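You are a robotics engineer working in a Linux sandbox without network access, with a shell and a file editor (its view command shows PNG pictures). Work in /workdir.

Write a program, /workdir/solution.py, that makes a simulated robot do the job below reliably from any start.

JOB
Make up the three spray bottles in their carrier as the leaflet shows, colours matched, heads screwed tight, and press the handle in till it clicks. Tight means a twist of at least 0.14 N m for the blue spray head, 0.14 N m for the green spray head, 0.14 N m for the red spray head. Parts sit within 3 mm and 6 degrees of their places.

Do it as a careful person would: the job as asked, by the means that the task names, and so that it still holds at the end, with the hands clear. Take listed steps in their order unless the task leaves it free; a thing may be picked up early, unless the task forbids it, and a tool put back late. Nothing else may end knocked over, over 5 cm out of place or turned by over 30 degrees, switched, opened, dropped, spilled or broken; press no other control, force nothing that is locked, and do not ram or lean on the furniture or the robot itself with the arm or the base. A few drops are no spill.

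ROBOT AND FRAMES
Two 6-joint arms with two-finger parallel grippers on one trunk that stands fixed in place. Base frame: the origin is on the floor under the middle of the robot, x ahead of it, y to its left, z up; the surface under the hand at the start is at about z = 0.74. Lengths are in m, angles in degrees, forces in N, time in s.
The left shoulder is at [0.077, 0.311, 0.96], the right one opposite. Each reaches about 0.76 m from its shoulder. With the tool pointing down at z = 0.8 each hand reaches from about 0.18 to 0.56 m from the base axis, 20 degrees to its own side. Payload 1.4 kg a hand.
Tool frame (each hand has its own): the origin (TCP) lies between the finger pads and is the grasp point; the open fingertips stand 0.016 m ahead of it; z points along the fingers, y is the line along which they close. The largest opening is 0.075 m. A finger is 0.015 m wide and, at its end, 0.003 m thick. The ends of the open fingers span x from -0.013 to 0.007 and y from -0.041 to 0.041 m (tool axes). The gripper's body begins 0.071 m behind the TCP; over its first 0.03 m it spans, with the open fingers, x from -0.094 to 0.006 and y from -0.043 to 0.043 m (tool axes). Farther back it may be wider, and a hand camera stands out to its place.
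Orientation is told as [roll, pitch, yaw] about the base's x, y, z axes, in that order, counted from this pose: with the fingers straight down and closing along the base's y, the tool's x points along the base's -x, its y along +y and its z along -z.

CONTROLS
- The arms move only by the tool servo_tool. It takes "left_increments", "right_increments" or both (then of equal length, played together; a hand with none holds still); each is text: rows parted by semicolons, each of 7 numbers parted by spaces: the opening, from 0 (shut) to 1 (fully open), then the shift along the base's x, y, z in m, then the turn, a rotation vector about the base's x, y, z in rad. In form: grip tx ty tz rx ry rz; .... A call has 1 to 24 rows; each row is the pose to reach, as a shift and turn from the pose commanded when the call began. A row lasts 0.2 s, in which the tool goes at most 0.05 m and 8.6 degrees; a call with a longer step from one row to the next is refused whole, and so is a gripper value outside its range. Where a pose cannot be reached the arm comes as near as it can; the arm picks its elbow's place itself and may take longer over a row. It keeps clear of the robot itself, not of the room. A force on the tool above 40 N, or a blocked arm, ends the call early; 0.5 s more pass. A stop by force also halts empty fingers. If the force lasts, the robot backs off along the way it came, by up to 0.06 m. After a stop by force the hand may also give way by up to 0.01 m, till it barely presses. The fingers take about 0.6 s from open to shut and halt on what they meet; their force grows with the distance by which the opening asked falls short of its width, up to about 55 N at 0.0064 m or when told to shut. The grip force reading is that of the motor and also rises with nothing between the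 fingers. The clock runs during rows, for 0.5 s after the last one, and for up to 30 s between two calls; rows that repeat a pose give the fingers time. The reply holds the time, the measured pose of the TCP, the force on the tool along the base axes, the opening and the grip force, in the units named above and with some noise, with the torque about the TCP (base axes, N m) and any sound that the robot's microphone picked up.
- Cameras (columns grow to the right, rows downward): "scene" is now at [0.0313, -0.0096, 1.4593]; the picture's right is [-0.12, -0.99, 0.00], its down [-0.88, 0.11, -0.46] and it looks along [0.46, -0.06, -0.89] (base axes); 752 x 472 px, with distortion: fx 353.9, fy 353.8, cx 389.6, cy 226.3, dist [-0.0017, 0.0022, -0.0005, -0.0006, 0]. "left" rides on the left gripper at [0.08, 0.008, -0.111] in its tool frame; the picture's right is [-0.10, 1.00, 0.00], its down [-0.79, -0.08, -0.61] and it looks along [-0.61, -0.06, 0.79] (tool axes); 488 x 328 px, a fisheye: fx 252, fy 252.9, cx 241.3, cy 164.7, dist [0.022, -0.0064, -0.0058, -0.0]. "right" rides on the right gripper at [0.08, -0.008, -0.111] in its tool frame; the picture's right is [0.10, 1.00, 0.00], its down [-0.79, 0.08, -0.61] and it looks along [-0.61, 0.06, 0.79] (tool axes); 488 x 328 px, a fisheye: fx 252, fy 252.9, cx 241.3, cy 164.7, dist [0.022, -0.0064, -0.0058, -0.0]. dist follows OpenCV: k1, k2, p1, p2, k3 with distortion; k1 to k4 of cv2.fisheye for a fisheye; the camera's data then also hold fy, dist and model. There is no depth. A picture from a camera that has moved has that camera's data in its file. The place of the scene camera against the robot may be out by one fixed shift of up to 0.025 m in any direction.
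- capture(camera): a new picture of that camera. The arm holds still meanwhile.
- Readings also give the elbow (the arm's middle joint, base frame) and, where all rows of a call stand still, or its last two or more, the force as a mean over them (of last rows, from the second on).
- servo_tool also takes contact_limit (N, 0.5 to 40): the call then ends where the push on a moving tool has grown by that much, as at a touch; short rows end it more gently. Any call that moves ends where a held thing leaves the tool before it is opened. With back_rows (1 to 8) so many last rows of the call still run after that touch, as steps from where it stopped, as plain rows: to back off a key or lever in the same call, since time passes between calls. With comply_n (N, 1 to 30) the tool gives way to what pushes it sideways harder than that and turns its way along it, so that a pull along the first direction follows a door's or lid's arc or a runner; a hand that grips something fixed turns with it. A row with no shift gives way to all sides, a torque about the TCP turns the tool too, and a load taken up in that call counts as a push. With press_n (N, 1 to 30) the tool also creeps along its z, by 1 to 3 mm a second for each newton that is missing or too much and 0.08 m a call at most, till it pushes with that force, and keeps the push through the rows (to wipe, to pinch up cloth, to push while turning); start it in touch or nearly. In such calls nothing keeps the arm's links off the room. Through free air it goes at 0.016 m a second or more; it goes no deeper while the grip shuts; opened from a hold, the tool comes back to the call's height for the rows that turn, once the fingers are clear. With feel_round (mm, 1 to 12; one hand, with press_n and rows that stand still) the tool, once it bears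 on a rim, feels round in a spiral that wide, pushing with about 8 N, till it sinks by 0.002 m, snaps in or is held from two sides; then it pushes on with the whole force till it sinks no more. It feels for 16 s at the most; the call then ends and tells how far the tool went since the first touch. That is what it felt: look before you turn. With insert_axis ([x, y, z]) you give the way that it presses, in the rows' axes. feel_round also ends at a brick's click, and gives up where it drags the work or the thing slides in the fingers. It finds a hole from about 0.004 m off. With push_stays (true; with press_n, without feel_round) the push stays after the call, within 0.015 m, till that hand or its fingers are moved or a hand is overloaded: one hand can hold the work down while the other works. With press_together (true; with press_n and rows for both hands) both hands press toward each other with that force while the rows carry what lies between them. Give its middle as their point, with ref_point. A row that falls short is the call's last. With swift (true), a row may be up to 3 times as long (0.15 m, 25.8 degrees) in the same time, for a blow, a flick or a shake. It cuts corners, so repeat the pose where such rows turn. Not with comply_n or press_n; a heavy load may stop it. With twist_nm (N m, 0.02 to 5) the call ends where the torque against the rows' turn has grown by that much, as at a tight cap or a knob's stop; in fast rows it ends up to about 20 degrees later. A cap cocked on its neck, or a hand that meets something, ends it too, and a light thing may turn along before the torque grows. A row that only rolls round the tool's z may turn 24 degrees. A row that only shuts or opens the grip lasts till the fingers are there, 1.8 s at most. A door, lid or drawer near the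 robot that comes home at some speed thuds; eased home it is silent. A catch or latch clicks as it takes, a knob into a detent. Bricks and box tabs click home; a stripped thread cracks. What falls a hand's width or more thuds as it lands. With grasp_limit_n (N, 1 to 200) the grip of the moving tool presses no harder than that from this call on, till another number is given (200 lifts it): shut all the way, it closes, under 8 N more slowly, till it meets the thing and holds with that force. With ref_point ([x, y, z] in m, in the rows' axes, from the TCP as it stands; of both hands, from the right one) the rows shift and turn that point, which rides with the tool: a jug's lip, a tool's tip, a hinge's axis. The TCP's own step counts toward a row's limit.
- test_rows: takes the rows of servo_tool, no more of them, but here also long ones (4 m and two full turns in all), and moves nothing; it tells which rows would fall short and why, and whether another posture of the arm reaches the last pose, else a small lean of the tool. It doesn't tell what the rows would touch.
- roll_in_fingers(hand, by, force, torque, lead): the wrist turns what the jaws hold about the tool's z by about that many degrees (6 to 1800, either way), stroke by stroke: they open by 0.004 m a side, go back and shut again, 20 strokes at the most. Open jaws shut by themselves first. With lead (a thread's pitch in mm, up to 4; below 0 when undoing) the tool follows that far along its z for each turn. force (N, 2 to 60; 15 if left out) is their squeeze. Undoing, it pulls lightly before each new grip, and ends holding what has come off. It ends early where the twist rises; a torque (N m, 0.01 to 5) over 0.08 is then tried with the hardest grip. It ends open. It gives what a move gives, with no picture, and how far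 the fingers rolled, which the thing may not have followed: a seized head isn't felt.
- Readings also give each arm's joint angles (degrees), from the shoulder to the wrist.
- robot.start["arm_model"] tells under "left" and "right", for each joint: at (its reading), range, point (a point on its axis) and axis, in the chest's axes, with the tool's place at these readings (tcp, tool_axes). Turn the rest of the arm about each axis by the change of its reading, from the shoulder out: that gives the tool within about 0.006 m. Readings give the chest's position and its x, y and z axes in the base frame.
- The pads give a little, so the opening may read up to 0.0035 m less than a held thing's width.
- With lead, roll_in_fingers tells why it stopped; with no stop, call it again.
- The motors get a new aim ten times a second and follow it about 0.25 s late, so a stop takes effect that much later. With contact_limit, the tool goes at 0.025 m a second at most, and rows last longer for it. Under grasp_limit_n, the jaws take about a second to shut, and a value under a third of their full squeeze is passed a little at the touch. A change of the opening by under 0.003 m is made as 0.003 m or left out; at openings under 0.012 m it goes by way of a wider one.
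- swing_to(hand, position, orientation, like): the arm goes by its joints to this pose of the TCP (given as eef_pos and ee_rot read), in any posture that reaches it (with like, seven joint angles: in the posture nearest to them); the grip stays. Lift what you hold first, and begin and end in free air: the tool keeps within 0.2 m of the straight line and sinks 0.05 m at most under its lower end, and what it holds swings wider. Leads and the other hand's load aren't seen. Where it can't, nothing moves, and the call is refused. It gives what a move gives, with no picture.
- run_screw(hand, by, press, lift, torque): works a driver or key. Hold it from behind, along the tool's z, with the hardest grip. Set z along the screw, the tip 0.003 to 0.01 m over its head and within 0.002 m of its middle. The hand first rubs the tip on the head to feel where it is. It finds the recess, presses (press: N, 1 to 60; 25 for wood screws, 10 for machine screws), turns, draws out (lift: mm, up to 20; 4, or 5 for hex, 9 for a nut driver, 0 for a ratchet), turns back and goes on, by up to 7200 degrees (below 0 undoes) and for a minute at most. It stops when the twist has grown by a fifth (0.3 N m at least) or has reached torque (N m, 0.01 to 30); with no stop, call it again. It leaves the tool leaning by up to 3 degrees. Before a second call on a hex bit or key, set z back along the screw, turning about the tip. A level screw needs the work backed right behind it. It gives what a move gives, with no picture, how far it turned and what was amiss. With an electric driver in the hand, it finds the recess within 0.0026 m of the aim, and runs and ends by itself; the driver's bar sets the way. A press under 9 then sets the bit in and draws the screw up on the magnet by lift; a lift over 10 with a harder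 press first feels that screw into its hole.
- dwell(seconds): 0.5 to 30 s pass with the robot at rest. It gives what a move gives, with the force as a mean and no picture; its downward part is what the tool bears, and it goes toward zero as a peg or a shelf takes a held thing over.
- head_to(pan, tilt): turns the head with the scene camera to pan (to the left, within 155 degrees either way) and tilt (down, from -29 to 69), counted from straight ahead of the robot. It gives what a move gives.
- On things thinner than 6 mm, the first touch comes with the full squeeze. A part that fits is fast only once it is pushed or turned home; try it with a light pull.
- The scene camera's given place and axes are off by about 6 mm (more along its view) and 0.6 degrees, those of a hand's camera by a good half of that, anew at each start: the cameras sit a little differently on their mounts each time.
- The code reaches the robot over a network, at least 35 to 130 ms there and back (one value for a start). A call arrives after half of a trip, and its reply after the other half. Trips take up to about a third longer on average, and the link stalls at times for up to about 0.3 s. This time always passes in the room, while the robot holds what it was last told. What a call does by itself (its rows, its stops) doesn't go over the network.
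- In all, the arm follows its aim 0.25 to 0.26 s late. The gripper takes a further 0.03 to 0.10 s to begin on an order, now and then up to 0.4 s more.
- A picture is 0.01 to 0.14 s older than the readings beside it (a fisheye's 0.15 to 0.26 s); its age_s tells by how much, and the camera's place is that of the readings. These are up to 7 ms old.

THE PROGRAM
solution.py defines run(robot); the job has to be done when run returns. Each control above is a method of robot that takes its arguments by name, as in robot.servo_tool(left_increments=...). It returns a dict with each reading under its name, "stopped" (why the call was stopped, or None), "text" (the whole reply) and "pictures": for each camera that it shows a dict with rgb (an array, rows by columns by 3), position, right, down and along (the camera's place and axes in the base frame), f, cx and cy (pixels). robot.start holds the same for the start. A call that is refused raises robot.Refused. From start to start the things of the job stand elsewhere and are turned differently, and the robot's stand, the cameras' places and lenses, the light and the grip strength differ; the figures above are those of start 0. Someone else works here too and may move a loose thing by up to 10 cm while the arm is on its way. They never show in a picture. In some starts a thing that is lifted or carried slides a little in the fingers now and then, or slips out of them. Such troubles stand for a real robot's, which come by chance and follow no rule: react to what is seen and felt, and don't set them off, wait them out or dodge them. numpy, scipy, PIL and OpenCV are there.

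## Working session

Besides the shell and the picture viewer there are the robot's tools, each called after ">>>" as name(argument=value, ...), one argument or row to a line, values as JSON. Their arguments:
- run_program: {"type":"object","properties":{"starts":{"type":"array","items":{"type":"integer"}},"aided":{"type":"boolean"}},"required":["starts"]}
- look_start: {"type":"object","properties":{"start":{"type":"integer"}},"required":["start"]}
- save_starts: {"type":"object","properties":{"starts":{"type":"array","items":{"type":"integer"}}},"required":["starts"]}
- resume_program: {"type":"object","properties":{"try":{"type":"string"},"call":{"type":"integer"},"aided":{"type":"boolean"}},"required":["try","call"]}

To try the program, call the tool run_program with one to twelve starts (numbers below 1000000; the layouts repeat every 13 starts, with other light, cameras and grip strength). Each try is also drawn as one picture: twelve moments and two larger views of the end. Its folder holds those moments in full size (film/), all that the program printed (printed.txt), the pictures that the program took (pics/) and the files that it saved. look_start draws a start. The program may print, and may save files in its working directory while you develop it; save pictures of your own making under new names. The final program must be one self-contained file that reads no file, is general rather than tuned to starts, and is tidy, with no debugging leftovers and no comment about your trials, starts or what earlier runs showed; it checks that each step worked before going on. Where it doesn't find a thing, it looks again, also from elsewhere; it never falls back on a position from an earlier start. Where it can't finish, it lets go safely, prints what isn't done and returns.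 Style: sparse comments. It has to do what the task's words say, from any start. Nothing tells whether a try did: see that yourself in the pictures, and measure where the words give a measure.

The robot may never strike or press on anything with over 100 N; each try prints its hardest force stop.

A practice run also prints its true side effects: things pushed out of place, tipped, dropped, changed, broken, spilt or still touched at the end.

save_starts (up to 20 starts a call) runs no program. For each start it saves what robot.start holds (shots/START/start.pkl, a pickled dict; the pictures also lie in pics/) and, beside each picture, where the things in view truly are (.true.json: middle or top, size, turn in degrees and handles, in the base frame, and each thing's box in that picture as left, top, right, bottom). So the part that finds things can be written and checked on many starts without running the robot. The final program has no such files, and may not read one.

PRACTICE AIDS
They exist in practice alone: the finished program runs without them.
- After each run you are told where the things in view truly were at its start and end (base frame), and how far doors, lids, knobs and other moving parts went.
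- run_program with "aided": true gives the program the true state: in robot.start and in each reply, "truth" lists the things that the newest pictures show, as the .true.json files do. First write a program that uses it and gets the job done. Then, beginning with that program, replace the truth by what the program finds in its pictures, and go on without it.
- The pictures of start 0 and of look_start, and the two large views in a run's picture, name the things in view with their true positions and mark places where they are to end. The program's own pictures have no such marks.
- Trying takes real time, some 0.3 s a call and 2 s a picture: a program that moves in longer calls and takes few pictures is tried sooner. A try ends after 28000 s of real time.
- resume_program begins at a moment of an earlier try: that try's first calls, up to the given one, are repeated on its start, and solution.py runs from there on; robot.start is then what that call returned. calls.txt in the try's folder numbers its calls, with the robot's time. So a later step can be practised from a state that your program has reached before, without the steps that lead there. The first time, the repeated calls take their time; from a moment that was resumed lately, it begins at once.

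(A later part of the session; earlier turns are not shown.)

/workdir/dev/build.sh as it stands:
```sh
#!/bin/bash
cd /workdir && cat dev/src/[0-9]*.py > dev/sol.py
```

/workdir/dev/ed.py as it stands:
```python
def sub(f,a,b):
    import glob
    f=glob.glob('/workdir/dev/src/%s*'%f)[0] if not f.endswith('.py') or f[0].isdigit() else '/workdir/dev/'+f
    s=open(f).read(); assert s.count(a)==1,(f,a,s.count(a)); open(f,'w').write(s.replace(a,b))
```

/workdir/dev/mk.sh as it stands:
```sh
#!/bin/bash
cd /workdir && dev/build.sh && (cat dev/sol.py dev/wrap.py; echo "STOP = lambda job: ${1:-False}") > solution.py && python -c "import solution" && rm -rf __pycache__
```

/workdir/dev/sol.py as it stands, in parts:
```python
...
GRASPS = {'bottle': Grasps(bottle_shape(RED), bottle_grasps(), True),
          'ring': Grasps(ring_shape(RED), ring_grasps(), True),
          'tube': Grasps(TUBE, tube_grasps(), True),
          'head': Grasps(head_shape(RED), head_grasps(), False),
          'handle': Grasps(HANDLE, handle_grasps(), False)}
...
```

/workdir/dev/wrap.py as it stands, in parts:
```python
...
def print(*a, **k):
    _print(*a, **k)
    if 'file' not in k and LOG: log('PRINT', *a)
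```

```bash
cd /workdir/runs; for s in 35 90 72; do n=$(grep -n "has turned" 050_start$s/log.txt | head -1| cut -d: -f1); echo == $s; sed -n "$((n-14)),$((n+22))p" 050_start$s/log.txt | grep -v "slide" | cut -c1-190; done
```

```text
== 35
 250  490.0   fit fitted green ring 0.58/86 [-1.   0.2  2.2 -2.4  9.6  0.3]
 250  490.0  ===== advance green ring green bottle
 250  490.0  insert R green bottle
 253  498.9   look L [-14.  25.   7.]
 255  503.4   look L [ 1. 28.  7.]
 256  503.4   fit fitted green ring 0.24/170 [-4.5 -0.9 -0.7 -1.8 -0.2  0.2] | green bottle 0.64/222 [ 0.5  0.  -0.2  0.2 -0.6  0. ]
 256  503.4   fit fitted green ring 0.60/206 [  6.8   0.8   5.8   4.1 -32.   -0.2]
 256  503.4   fit fitted green ring 0.64/211 [0.2 0.1 0.2 1.1 0.  0.4] | green bottle 0.64/223 [ 0.9  0.4 -0.3  0.3 -0.6  0. ]
 256  503.4   fit fitted green ring 0.20/194 [-1.9 -0.5  4.2 -2.4  3.7  1.1]
 256  503.4   fit fitted green ring 0.16/194 [-1.7 -0.2 -0.5 -0.6 -0.6  0.4] | green bottle 0.64/222 [ 0.2 -0.1 -0.2  0.2 -0.6  0. ]
 256  503.4   fit fitted green ring 0.62/213 [  3.1   0.6   2.4   2.2 -10.4   0.6]
 256  503.4   fit fitted green ring 0.62/217 [ 0.1 -0.1  0.1  0.8  0.1  0.1] | green bottle 0.64/223 [ 0.8  0.4 -0.3  0.3 -0.6  0. ]
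 256  503.4   fit fitted green ring 0.25/182 [ 1.4  0.6  5.2  1.7 -0.3 -0.3]
 256  503.4   fit fitted green ring 0.20/179 [-0.6  0.5  0.4  0.7 -0.6 -1.1] | green bottle 0.64/222 [ 0.  -0.4 -0.2  0.2 -0.5  0. ]
 256  503.4  PRINT Trying again: the green ring has turned in the fingers.
 256  503.4  ===== recover
 256  503.4  recover
 258  505.5   refresh
 261  516.1  ===== advance green ring green bottle
 261  516.1  insert R green bottle
 266  529.4   look L [-12.  18.  -3.]
 268  532.6   look L [-21.   6.  -3.]
 270  534.4   look L [-21.   6.  -3.]
 271  534.4   fit fitted green ring 0.43/291 [-0.5 -0.6  0.5 -1.3 -0.7 -0.8] | green bottle 0.65/369 [-1.2 -0.7  0.1 -0.1  0.6  0.1]
 271  534.4   fit fitted green ring 0.50/285 [-2.6 -2.4 -1.9 -9.7 11.8 -2. ]
 271  534.4   fit fitted green ring 0.44/299 [-1.3 -0.7  0.2 -2.4  1.7  0.4] | green bottle 0.65/367 [-1.2 -0.8  0.2 -0.1  0.5  0.1]
 271  534.4   fit fitted green ring 0.48/288 [  4.2   2.8   0.8   9.6 -15.2  -0.1]
 271  534.4   fit fitted green ring 0.44/290 [-0.9 -0.6  0.5 -0.3 -0.  -0.3] | green bottle 0.65/368 [-1.3 -0.6  0.1 -0.1  0.6  0.1]
 271  534.4   fit fitted green ring 0.21/283 [-4.7 -3.6 -2.9 -5.7  8.8  0.3]
 271  534.4   fit fitted green ring 0.21/298 [ -2.7  -2.4   0.3 -10.3  12.1  -1.6] | green bottle 0.64/368 [-1.4 -0.6  0.3 -0.1  0.5  0.1]
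 271  534.4   fit fitted green ring 0.26/321 [ 5.7  4.2 -6.9  6.9 -9.3  0.2]
 271  534.4   fit fitted green ring 0.22/350 [-1.   0.8 -0.4  0.6  3.9 -0.3] | green bottle 0.58/356 [-1.3 -0.7  0.2 -0.1  0.6  0.2]
== 90
 191  392.3   fit fitted red ring 0.85/78 [-0.   0.8 -0.   2.2  2.3 -0.3]
 191  392.3  ===== advance red ring red bottle
 191  392.3  insert L red bottle
 194  404.0   look R [ -6. -21.  -0.]
 196  406.6   look R [-13. -18.  -0.]
 197  406.6   fit fitted red ring 0.52/216 [ 1.  -1.   0.1 -1.8 -1.1 -0.6] | red bottle 0.60/265 [ 1.7  0.7 -0.3 -0.6 -0.5 -0. ]
 197  406.6   fit fitted red ring 0.62/193 [-0.9 -0.2 -0.6 -0.7  3.2 -0.1]
 197  406.6   fit fitted red ring 0.62/192 [-0.8  0.4 -0.  -0.2  0.6  1.7] | red bottle 0.60/266 [ 1.7  0.8 -0.3 -0.8 -0.4 -0.1]
 197  406.6   fit fitted red ring 0.35/199 [  2.2  -1.2   2.4  -8.  -12.5   0.8]
 197  406.6   fit fitted red ring 0.51/212 [ 1.8 -1.5 -0.6 -3.1 -3.9 -0.3] | red bottle 0.60/266 [ 1.7  0.8 -0.3 -0.6 -0.5 -0. ]
 197  406.6   fit fitted red ring 0.53/208 [-2.8  0.8 -7.5 11.7 21.6 -2.6]
 197  406.6   fit fitted red ring 0.61/201 [-0.6  0.5  2.5 -0.4  0.3  0.5] | red bottle 0.60/264 [ 1.6  0.8 -0.3 -0.7 -0.5 -0.1]
 197  406.6   fit fitted red ring 0.24/182 [-3.3  3.2 10.2 -0.6 -4.  -1.1]
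 197  406.6   fit fitted red ring 0.22/192 [-3.7  2.1  0.3 -0.4  0.2  0.6] | red bottle 0.60/263 [ 1.7  0.7 -0.3 -0.9 -0.4 -0.1]
 197  406.6  PRINT Trying again: the red ring has turned in the fingers.
 197  406.6  ===== recover
 197  406.6  recover
 199  408.6   refresh
 202  416.4  ===== advance red ring red bottle
 202  416.4  insert L red bottle
 205  425.4   look R [-12. -19.  -3.]
 207  428.6   look R [ -5. -21.   3.]
 209  430.3   look R [ -5. -21.   3.]
 210  430.3   fit fitted red ring 0.65/294 [-0.9  0.4  0.3 -0.7 -1.  -1.6] | red bottle 0.61/346 [ 0.3  0.8  0.2 -0.2 -0.2  0.2]
 217  439.8  let_go L
 218  441.0   set_jaws (L,0.051) open 51.0
 219  443.9   withdraw L [-65.8  -0.7 -78.1  -0.4  -0.2   0.1] F [-0.  -0.1 -0.6]
 221  443.9   fit check_seated red ring 0.78/82 [-0.4 -1.2  0.   0.4 -0.3 -0. ] | red bottle 0.54/121 [ 0.  -1.2  0.2 -0.2  0.   0. ]
 221  443.9   fit check_seated red ring 0.78/81 [-0.5 -1.6 -6.4  0.1 -0.7 -0. ] | red bottle 0.54/121 [-0.3 -0.9  0.6 -0.3  0.   0. ]
 221  443.9  check_seated True [ 0.2 -0.3 -0.1  0.1  0.7 -0. ]
== 72
  94  173.7  ===== advance green bottle carrier
  94  173.7  insert R carrier
 100  190.2   look L [-18.  28.  17.]
 102  191.9   look L [-18.  28.  18.]
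 103  191.9   fit fitted green bottle 0.58/309 [  8.4 -19.6   5.8 -16.8  -7.1   2.6] | carrier 0.81/903 [-0.3  0.9 -0.5 -0.   0.1  0.1]
 103  191.9   fit fitted green bottle 0.32/287 [-2.9  1.6 -7.1 -0.4  1.3  1. ]
 103  191.9   fit fitted green bottle 0.29/288 [-0.2 -0.2  0.5 -0.7 -0.4  0.4] | carrier 0.74/876 [-0.   1.  -0.1 -0.1  0.2  0.2]
 103  191.9   fit fitted green bottle 0.60/309 [ 1.3 -3.9  1.6 -0.7  0.4  0.8]
 103  191.9   fit fitted green bottle 0.57/309 [-0.2  0.5  2.2  0.4 -0.2 -0.2] | carrier 0.81/903 [-0.2  0.8 -0.4 -0.   0.1  0.1]
 103  191.9   fit fitted green bottle 0.20/263 [-5.8  3.9  0.1  0.5  2.7  2.3]
 103  191.9   fit fitted green bottle 0.22/297 [  1.9  -4.1 -10.4  -5.6  -3.1   0.3] | carrier 0.73/841 [-0.1  1.   0.1 -0.1  0.2  0.2]
 103  191.9   fit fitted green bottle 0.60/309 [-6.8 13.9 -8.1 19.3  9.5  0.4]
 103  191.9   fit fitted green bottle 0.57/309 [-0.2  0.6  2.1  0.4 -0.1 -0. ] | carrier 0.81/903 [-0.2  0.8 -0.4 -0.   0.1  0.1]
 103  191.9  PRINT Trying again: the green bottle has turned in the fingers.
 103  191.9  ===== recover
 103  191.9  recover
 105  194.1   refresh
 109  207.2  ===== advance green bottle carrier
 109  207.2  insert R carrier
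 116  224.7   look L [-18.  11.   3.]
 118  230.7   look L [ 4. 22. 19.]
 120  232.6   look L [ 5. 21. 19.]
 121  232.6   fit fitted green bottle 0.67/531 [-0.4  0.5 -1.   0.1 -0.2  1.2] | carrier 0.70/1701 [-0.1 -0.9 -0.6 -0.2  0.2 -0.1]
 128  243.0  let_go R
 129  244.2   set_jaws (R,0.041) open 40.6
 130  247.2   withdraw R [  7.3  -0.5 -95.6   0.1   0.2  -0.1] F [-1.6 -0.1 -0.7]
```

```bash
cd /workdir/runs; for s in 35 87 100 113 82; do echo == $s; grep -n "close_in (.,blue head)\|drag \|hand_over\|put_down\|PRINT" 050_start$s/log.txt | awk '$2>380 || $1 ~ /:[0-9]/' | cut -c1-130 | head -12; done
```

```text
== 35
470: 417  813.4  PRINT Left for later: the blue head is hard to get at.
623: 554 1144.1  hand_over R 13
748: 679 1420.5   close_in (R,blue head) w7 t159 open 4.6
752: 681 1422.9  hand_over R 18
761: 693 1452.3   close_in (L,blue head) w24 t80 open 24.5
802: 721 1505.9  close_in (L,blue head) w24 t40 open 24.7
811: 730 1529.0  close_in (R,blue head) w24 t40 open 24.5
822: 742 1556.8  close_in (L,blue head) w24 t40 open 24.7
832: 752 1583.0  close_in (R,blue head) w24 t30 open 24.5
843: 764 1610.3  close_in (L,blue head) w24 t40 open 24.7
852: 774 1636.3  close_in (R,blue head) w24 t30 open 24.5
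863: 786 1663.7  close_in (L,blue head) w24 t30 open 24.5
== 87
427: 400  793.9  PRINT Left for later: the blue head is hard to get at.
587: 546 1135.6  hand_over R 13
715: 665 1401.2   close_in (R,blue head) w7 t150 open 4.5
719: 667 1403.6  hand_over R 17
725: 677 1430.2   close_in (L,blue head) w24 t70 open 24.5
764: 703 1480.6  close_in (L,blue head) w24 t50 open 24.1
774: 713 1504.8  close_in (R,blue head) w24 t40 open 24.3
784: 724 1531.3  close_in (L,blue head) w24 t40 open 23.9
795: 735 1558.1  close_in (R,blue head) w24 t40 open 24.5
805: 746 1585.3  close_in (L,blue head) w24 t40 open 24.1
815: 756 1610.7  close_in (R,blue head) w24 t40 open 23.9
827: 769 1639.8  close_in (L,blue head) w24 t30 open 23.9
== 100
435: 405  791.8  PRINT Left for later: the blue head is hard to get at.
592: 549 1130.7  hand_over R 6
721: 683 1436.8   close_in (R,blue head) w7 t153 open 4.1
724: 684 1438.3  PRINT Trying again: the blue head could not be lifted: stopped in row 3 (right hand): the held thing left the too
746: 699 1475.2   close_in (R,blue head) w7 t166 open 4.0
750: 701 1477.6  hand_over R 17
756: 710 1503.6   close_in (L,blue head) w24 t70 open 24.7
786: 739 1558.7  close_in (L,blue head) w24 t40 open 24.7
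797: 750 1584.1  close_in (R,blue head) w24 t40 open 24.5
808: 762 1611.1  close_in (L,blue head) w24 t40 open 24.7
817: 772 1636.8  close_in (R,blue head) w24 t40 open 24.5
828: 784 1664.4  close_in (L,blue head) w24 t40 open 24.7
== 113
478: 439  873.2  PRINT Left for later: the blue head is hard to get at.
652: 587 1228.2  hand_over R 13
775: 706 1494.2   close_in (R,blue head) w7 t160 open 3.1
779: 708 1496.7  hand_over R 18
786: 718 1522.3   close_in (L,blue head) w24 t80 open 24.5
827: 746 1579.3  close_in (L,blue head) w33 t15 open 32.8
840: 759 1607.8  close_in (L,blue head) w33 t15 open 32.8
852: 773 1640.3  close_in (L,blue head) w24 t30 open 24.6
861: 783 1666.6  close_in (L,blue head) w33 t15 open 32.9
871: 793 1688.0  close_in (L,blue head) w24 t10 open 24.5
885: 808 1721.4  close_in (R,blue head) w24 t30 open 24.5
901: 826 1761.5  close_in (R,blue head) w24 t30 open 24.4
== 82
459: 452  863.5   close_in (R,blue head) w33 t-68 open 32.9
462: 453  864.9  PRINT Trying again: the blue head could not be lifted: stopped in row 6 (right hand): the held thing left the too
482: 462  883.1  PRINT Left for later: the blue head is hard to get at.
509: 476  921.3  hand_over R 38
740: 709 1444.0  drag R blue head ()
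762: 722 1480.2  drag R blue head ()
787: 741 1527.5   close_in (R,blue head) w33 t-64 open 33.6
791: 743 1529.8  hand_over R 6
797: 752 1552.7   close_in (L,blue head) w24 t-40 open 24.6
823: 777 1600.6  close_in (R,blue head) w24 t40 open 24.6
835: 790 1629.1  close_in (L,blue head) w24 t30 open 24.6
846: 802 1656.8  close_in (R,blue head) w24 t40 open 24.6
```

```bash
cd /workdir/dev; cat src/10_geometry.py | sed -n 1,20p; cat src/70_survey.py
```

```text
"""Makes up three spray bottles in their carrier with two arms and three cameras.

Poses are 4x4 matrices in the base frame, lengths in metres, angles in degrees.
"""
import math
from contextlib import suppress
from functools import partial
from itertools import product

import cv2
import numpy as np
from scipy.sparse.csgraph import dijkstra
from scipy.spatial import ConvexHull
from scipy.spatial.distance import cdist
from scipy.spatial.transform import Rotation

MM = 1e-3
DEG = math.pi / 180
RANDOM = np.random.default_rng(0)



# ---------------------------------------------------------------- finding things

def marks(thing, count=10):
    """Some points spread over a thing."""
    skin = thing.shape.skin
    return apply(thing.pose, skin[np.linspace(0, len(skin) - 1, count).astype(int)] * .8 + thing.shape.centre * .2)


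class Survey(Cell):
    """Finds the bench, the carrier and the parts, and keeps track of them."""

    def __init__(self, robot):
        super().__init__(robot)
        self.overview, self.carrier_moved = None, False
        self.carrier = Thing('carrier', 'carrier', CARRIER)
        self.bottles, self.heads, self.rings = (
            {colour: Thing(f'{word} {kind}', kind, build(colour), colour) for colour, word in COLOURS.items()}
            for kind, build in (('bottle', bottle_shape), ('head', head_shape), ('ring', ring_shape)))
        self.tubes = [Thing(f'dip tube {i + 1}', 'tube', TUBE, DARK) for i in range(3)]
        self.handle = Thing('handle', 'handle', HANDLE, DARK)
        self.feeder = Thing('label feeder', 'fixture', FEEDER)
        self.coloured = [*self.bottles.values(), *self.heads.values(), *self.rings.values()]
        self.fixtures = [Thing(name, 'fixture', Shape(*pieces, step=6)) for name, pieces in FIXTURES.items()]
        self.fixtures += [Thing(name, 'fixture', Shape((UNKNOWN, corners), step=500))
                          for name, corners in SURROUNDINGS.items()]
        self.parts = [*self.coloured, *self.tubes, self.handle]
        self.stands = [fixture for fixture in self.fixtures if fixture.name.endswith('stand')]
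        self.things += [self.carrier, *self.parts, self.feeder, *self.fixtures]

    def on_bench(self, place):
        depth, across, _ = apply(inv(self.bench), place)[0]
        return -.36 < depth < .27 and -.62 < across < .6 and (depth < .075 or abs(across - .03) > .2)

    def first_look(self):
        for arm in self.arms:
            stop = self.follow(arm, np.array([arm.q, np.r_[arm.q[0], PARK[1:4], arm.q[4:]], PARK]), rest=0)
            if stop:
                raise Trouble(f'the {arm.side} arm could not draw back: {stop}')
        for pan, tilt in (HEAD_AIM, (0, 48), (-15, 56), (15, 56), (0, 64)):
            self.call('head_to', pan=pan, tilt=tilt)
            self.call('dwell', seconds=.5)
            self.scene_error = np.eye(4)
            view = self.snap()
            guess = detect_carrier(self.carrier, view, [])
            if guess and guess.score > .6:
                level = shift(*guess.pose[:3, 3]) @ rz(bearing(guess.pose[:3, 0]))
                pose = fit([Guess(self.carrier, level, spread(30, (.01, .01, 5)))], [view], [], .01)[0].pose
                self.scene_error = shift(z=BOARD_TOP - pose[2, 3])
                self.carrier.pose, view.pose = self.scene_error @ pose, self.scene_error @ view.pose
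                if self.find_bench(view):
                    return view
        raise Trouble('the carrier and its bench were not found')

    def find_bench(self, view):
        guess = detect_bench(view, self.carrier)
        self.set_bench(guess.pose)
        self.feeder.pose = self.bench @ FEEDER_PLACE
        feeder = Guess(self.feeder, self.feeder.pose, spread((40, 40, 1), (.1, .1, 3)))
        fit([feeder], [view], self.known(), .08)
        if feeder.score > .45:
            self.note(feeder)
        return guess.score > .5

    def set_bench(self, pose):
        self.bench = shift(*pose[:2, 3], BOARD_TOP) @ rz(bearing(pose[:3, 0]))
        for fixture in self.fixtures:
            fixture.pose = self.bench
        for rod, place in zip([*self.tubes, self.handle], [*TUBE_PLACES, HANDLE_PLACE]):
            rod.pose = self.bench @ place

    def refine_bench(self, views):
        guess = Guess(Thing('bench', 'fixture', BENCH), self.bench, spread((8, 8, 1), (.1, .1, 1.5)))
        fit([guess], views, self.known(*self.fixtures), 0, (12, 9, 6, 4, 3, 2))
        if guess.borne_out:
            self.set_bench(guess.pose)

    def calibrate_arms(self):
        """Learns how far each arm's readings are off, from views of the carrier. Returns the views if they agree."""
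        sightings, middle = [], self.carrier.pose[:3, 3] + [0, 0, .04]
        for arm in self.arms:
            q = viewpoints(arm, middle, (.22, .28, .36))
            q = q[self.gap_at(arm, q, FULL_OPENING, cap=.06) > .055]
            for goal in telling_views(arm, q, self.carrier.pose, 14):
                self.go(arm, goal, margins=(.05, .035))
                view = self.snap(arm)
                guess = detect_carrier(self.carrier, view, self.known())
                if guess and guess.score > .6:
                    sightings.append((arm, arm.readings + arm.play, view, guess))
            self.go(arm, PARK, rest=0, margins=(.05, .035))
        misses, self.carrier.pose = calibrate(sightings, self.carrier.pose)
        for arm, readings, view, _ in sightings:
            view.pose = arm.tool(readings + arm.sag(readings) + arm.errors[:6]) @ arm.mount
        agreed = [sum(miss < 6 for miss, seen in zip(misses, sightings) if seen[0] is arm) for arm in self.arms]
        return [view for _, _, view, _ in sightings] if min(agreed) >= 10 else []

    def align_scene(self):
        view = self.snap()
        guess = detect_carrier(self.carrier, view, [])
        if not guess or guess.score < .6:
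            return False
        frame = self.carrier.pose @ shift(z=.04)
        level = shift(*guess.pose[:3, 3]) @ rz(bearing(guess.pose[:3, 0]))
        pose = fit([Guess(self.carrier, level, spread(30, (.01, .01, 5)))], [view], [], .01)[0].pose
        change = self.carrier.pose @ inv(pose)
        if norm(apply(change, frame[:3, 3])[0] - frame[:3, 3]) > .03:
            return False
        self.scene_error, view.pose = change @ self.scene_error, change @ view.pose
        self.find_bench(view)
        self.scan(view)
        return True

    def outline(self, thing, view):
        return Outline(view, thing.shape, thing.pose, [(t.shape, t.pose) for t in self.known(thing)])

    def missing(self, thing, view):
        outline = self.outline(thing, view)
        return outline.share > .5 and outline.match(.006)[0] < .35

    def scan(self, view):
        """Follows the loose coloured parts in a view of the whole bench, and seeks those that are missing."""
        self.overview, loose = view, [t for t in self.coloured if t.seat is None and not self.holder(t)]
        for thing in loose:
            if thing.pose is not None and self.missing(thing, view):
                thing.lose()
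        for thing in loose:
            if thing.pose is None:
                guesses = filter(self.plausible, detect(thing, view, self.known(), self.on_bench))
                thing.pose = next((g.pose for g in guesses if (norm(thing.refuted - g.pose[:3, 3]) > .02).all()), None)

    def plausible(self, guess):
        solid = [t for t in self.resting(guess.thing, self.carrier, *self.carrier.load, *self.stands)
                 if t.name not in (*FLOORS, 'rack') and (guess.score < .7 or t.colour in (None, guess.thing.colour))]
        return (guess.score > (.58 if guess.thing.kind == 'tube' else .45) and guess.support > 15
                and self.on_bench(apply(guess.pose, guess.thing.shape.centre)[0])
                and clearance(moved(guess.pose, skin_balls(guess.thing)), solid) > -.009)

    def prepare(self):
        for _ in range(3):
            self.scan(self.first_look())
            views = self.calibrate_arms()
            if views and self.align_scene():
                return self.refine_bench(views[::2])
            for thing in self.things[1:]:
                thing.pose = None
        raise Trouble('the arms could not be calibrated')

    def refresh(self):
        """Draws the arms back and follows up on whatever has been moved."""
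        self.park(*self.arms)
        view = self.snap()
        self.check_carrier(view)
        self.scan(view)
        if self.carrier_moved:
            self.measure_carrier()

    def check_carrier(self, view):
        outline = self.outline(self.carrier, view)
        if outline.share > .1 and outline.match(.008)[0] < .55 * outline.trust:
            self.track_carrier(view)

    def track_carrier(self, view):
        carrier, old, middle, found, guesses = self.carrier, self.carrier.pose, self.carrier.centre, [], []
        for turn in old @ rz(np.arange(-60, 61, 10)) @ inv(old):
            riders = [(t.shape, turn @ t.pose) for t in carrier.load]
            score, offset = Outline(view, CARRIER, turn @ old, riders).match(.12)
            place = on_level(view, view.pixels(middle[None])[0] + offset, middle[2])
            found.append((score, shift(*(place - middle)) @ turn @ old))
        for _, pose in sorted(found, key=lambda item: -item[0])[:4]:
            carrier.move(pose)
            guess = Guess(carrier, pose, spread((20, 20, 1), (.1, .1, 8)))
            guesses += fit([guess], [view], self.known(), .012, (7, 5, 4, 3, 2, 2))
        best = max(guesses, key=lambda guess: guess.score)
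        carrier.move(best.pose if best.score > .45 else old)
        self.carrier_moved |= norm(twist_of(inv(old) @ carrier.pose) / spread(8, 8)) > 1

    def measure_carrier(self):
        guess = Guess(self.carrier, self.carrier.pose, spread((10, 10, 2), (.3, .3, 8)))
        fit([guess], self.close_views(self.carrier), self.known(), .012, (9, 7, 5, 4, 3, 2, 2))
        if not guess.borne_out:
            raise Trouble('the carrier is not where it was')
        self.note(guess)
        self.carrier_moved = False

    def views_of(self, points, skipped, nearest):
        arm, views = min(self.arms, key=lambda arm: norm(points.mean(0) - arm.base) + bool(arm.held)), []
        self.park(self.other(arm))
        for _ in range(2):
            views += filter(None, [self.look(arm, points, views, skipped, nearest=nearest)])
        return views

    def close_views(self, thing, *also):
        """Two views of a thing, and of what else is to show with it."""
        points = np.vstack([marks(thing), *(marks(other, 5) for other in also)])
        views = self.views_of(points, [thing, *also], 1.6 * thing.shape.radius)
        if not views:
            raise Trouble(f'the {thing.name} cannot be seen')
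        return views

    def resting_guess(self, thing, pose):
        sigma = RESTS[thing.kind][1] if thing.kind in RESTS else spread((20, 20, 6), (5, 5, 8))
        return Guess(thing, pose, sigma, shift(*apply(pose, thing.shape.centre)[0]))

    def sight(self, thing, views, place, *poses):
        """The best guess at a loose part near a place in close views, if there is a good one."""
        def near(spot):
            return norm((spot - place)[:2]) < .15 and self.on_bench(spot)

        def best_of_these(guesses):
            return max(filter(self.plausible, guesses), key=lambda guess: guess.score, default=None)

        known, rod = self.known(), thing.kind in RODS
        poses += () if rod else tuple(guess.pose for guess in detect(thing, views[0], known, near)[:4])
        best = best_of_these(fit([self.resting_guess(thing, pose)], views, known, radius, (7, 5, 4, 3, 2, 2))[0]
                             for pose, radius in product(poses, (.015, .007, .003) if rod else (.015,)))
        if (not best or best.score < .6 + .1 * rod) and len(views) == 2:
            every = [*views, self.overview] if rod else views
            rough = detect_rod(thing, every, known, place) if rod else detect_leaning(thing, views, known, near)
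            rival = best_of_these(polish(thing, rough, every, known)[:3])
            convincing = rival and (rival.evidence > 4.5 if rod else rival.score > .58)
            if convincing and (not best or rival.score > best.score + .08):
                best = rival
        return right_way_round(best, views, known) if best and thing.kind == 'bottle' and lean(best.pose) > 30 else best

    def search(self, thing, hints):
        """Looks for a part with the hands' cameras: where it was lost, where its like shows, and all over the bench."""
        last = apply(thing.lost[0], thing.shape.centre)[0] if thing.lost else self.carrier.centre
        view, below = self.overview, np.r_[last[:2], BOARD_TOP + .03]
        if thing.kind in RODS:
            spots = [apply(pose, thing.shape.centre)[0] for pose in detect_rod(thing, [view], self.known(), below)[:1]]
        else:
            spots = [on_level(view, pixel, below[2]) for pixel, _ in patches(thing, view, self.known(), self.on_bench)]
        spread_out = apply(self.bench, box((-.15, .05), (-.42, -.2, 0, .2, .42), (.02,)))
        tried, height = [], min(.15, thing.shape.corners[:, 2].max() + .008) / MM
        if not thing.rested:
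            layer = Shape((UNKNOWN, box((-260, 200), (-550, 550), (0, height))), step=500)
            self.unseen = [Thing('unseen', 'fixture', layer, pose=self.bench)]
        for group in ([below], spots, spread_out):
            for place in sorted(group, key=lambda spot: norm(spot - last)):
                if all(norm(place - earlier) > .05 for earlier in tried):
                    tried.append(place)
                    views = self.views_of(place + box((-.07, .07), (-.07, .07), (0,)), [], .18 + thing.shape.radius / 2)
                    guess = views and self.sight(thing, views, place, *hints)
                    if guess:
                        return self.note(guess)
        raise NoWay(f'the {thing.name} was not found')

    def locate(self, thing, *hints):
        """Measures a resting part and its neighbours in two close views, which it returns. Hints are likely poses."""
        if thing.pose is None:
            try:
                self.search(thing, [*hints, *thing.rested[-1:], *thing.lost[:1]])
            finally:
                self.unseen = []
        views = self.views_of(marks(thing), [thing], 1.6 * thing.shape.radius)
        guess = views and self.sight(thing, views, thing.centre, thing.pose)
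        if not guess:
            thing.refuted = np.vstack([thing.refuted, thing.pose[:3, 3]])
            thing.lose()
            raise Trouble(f'the {thing.name} is not where it was')
        self.note(guess)
        thing.lost, thing.refuted = [], thing.refuted[:0]
        for other in self.resting(thing):
            if other in (*self.parts, self.feeder) and other.seat is None and norm(other.centre - thing.centre) < .2:
                guess = fit([self.resting_guess(other, other.pose)], views, self.known(), .012)[0]
                if guess.score > .55 and guess.support > 60:
                    self.note(guess)
        return views
```

```bash
cd /workdir/dev; cat > e_.py <<'EOF'
from ed import sub
sub('80', '''class Handling(Survey):''', '''def shut_past(opening, width):
    """Whether the jaws have gone too far to be holding something of this width."""
    return opening < max(.0015, width - .005)


class Handling(Survey):''')
sub('80', '''        if held_up or not -.005 < arm.opening - grasps.width[index] < .004:''',
 '''        if held_up or shut_past(arm.opening, grasps.width[index]) or arm.opening > grasps.width[index] + .004:''')
sub('90', '''arm.opening < max(.003, GRASPS[arm.held.kind].width[arm.grasp] - .005):''', '''shut_past(arm.opening, GRASPS[arm.held.kind].width[arm.grasp]):''')
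sub('90', '''    except Trouble as trouble:
        print(f'Stopped''', '''    except (Trouble, ValueError) as trouble:
        print(f'Stopped''')
EOF
python e_.py; ./mk.sh; python lint.py | grep -v "unused local"; awk 'length>120' sol.py
```

```text
(no output)
```

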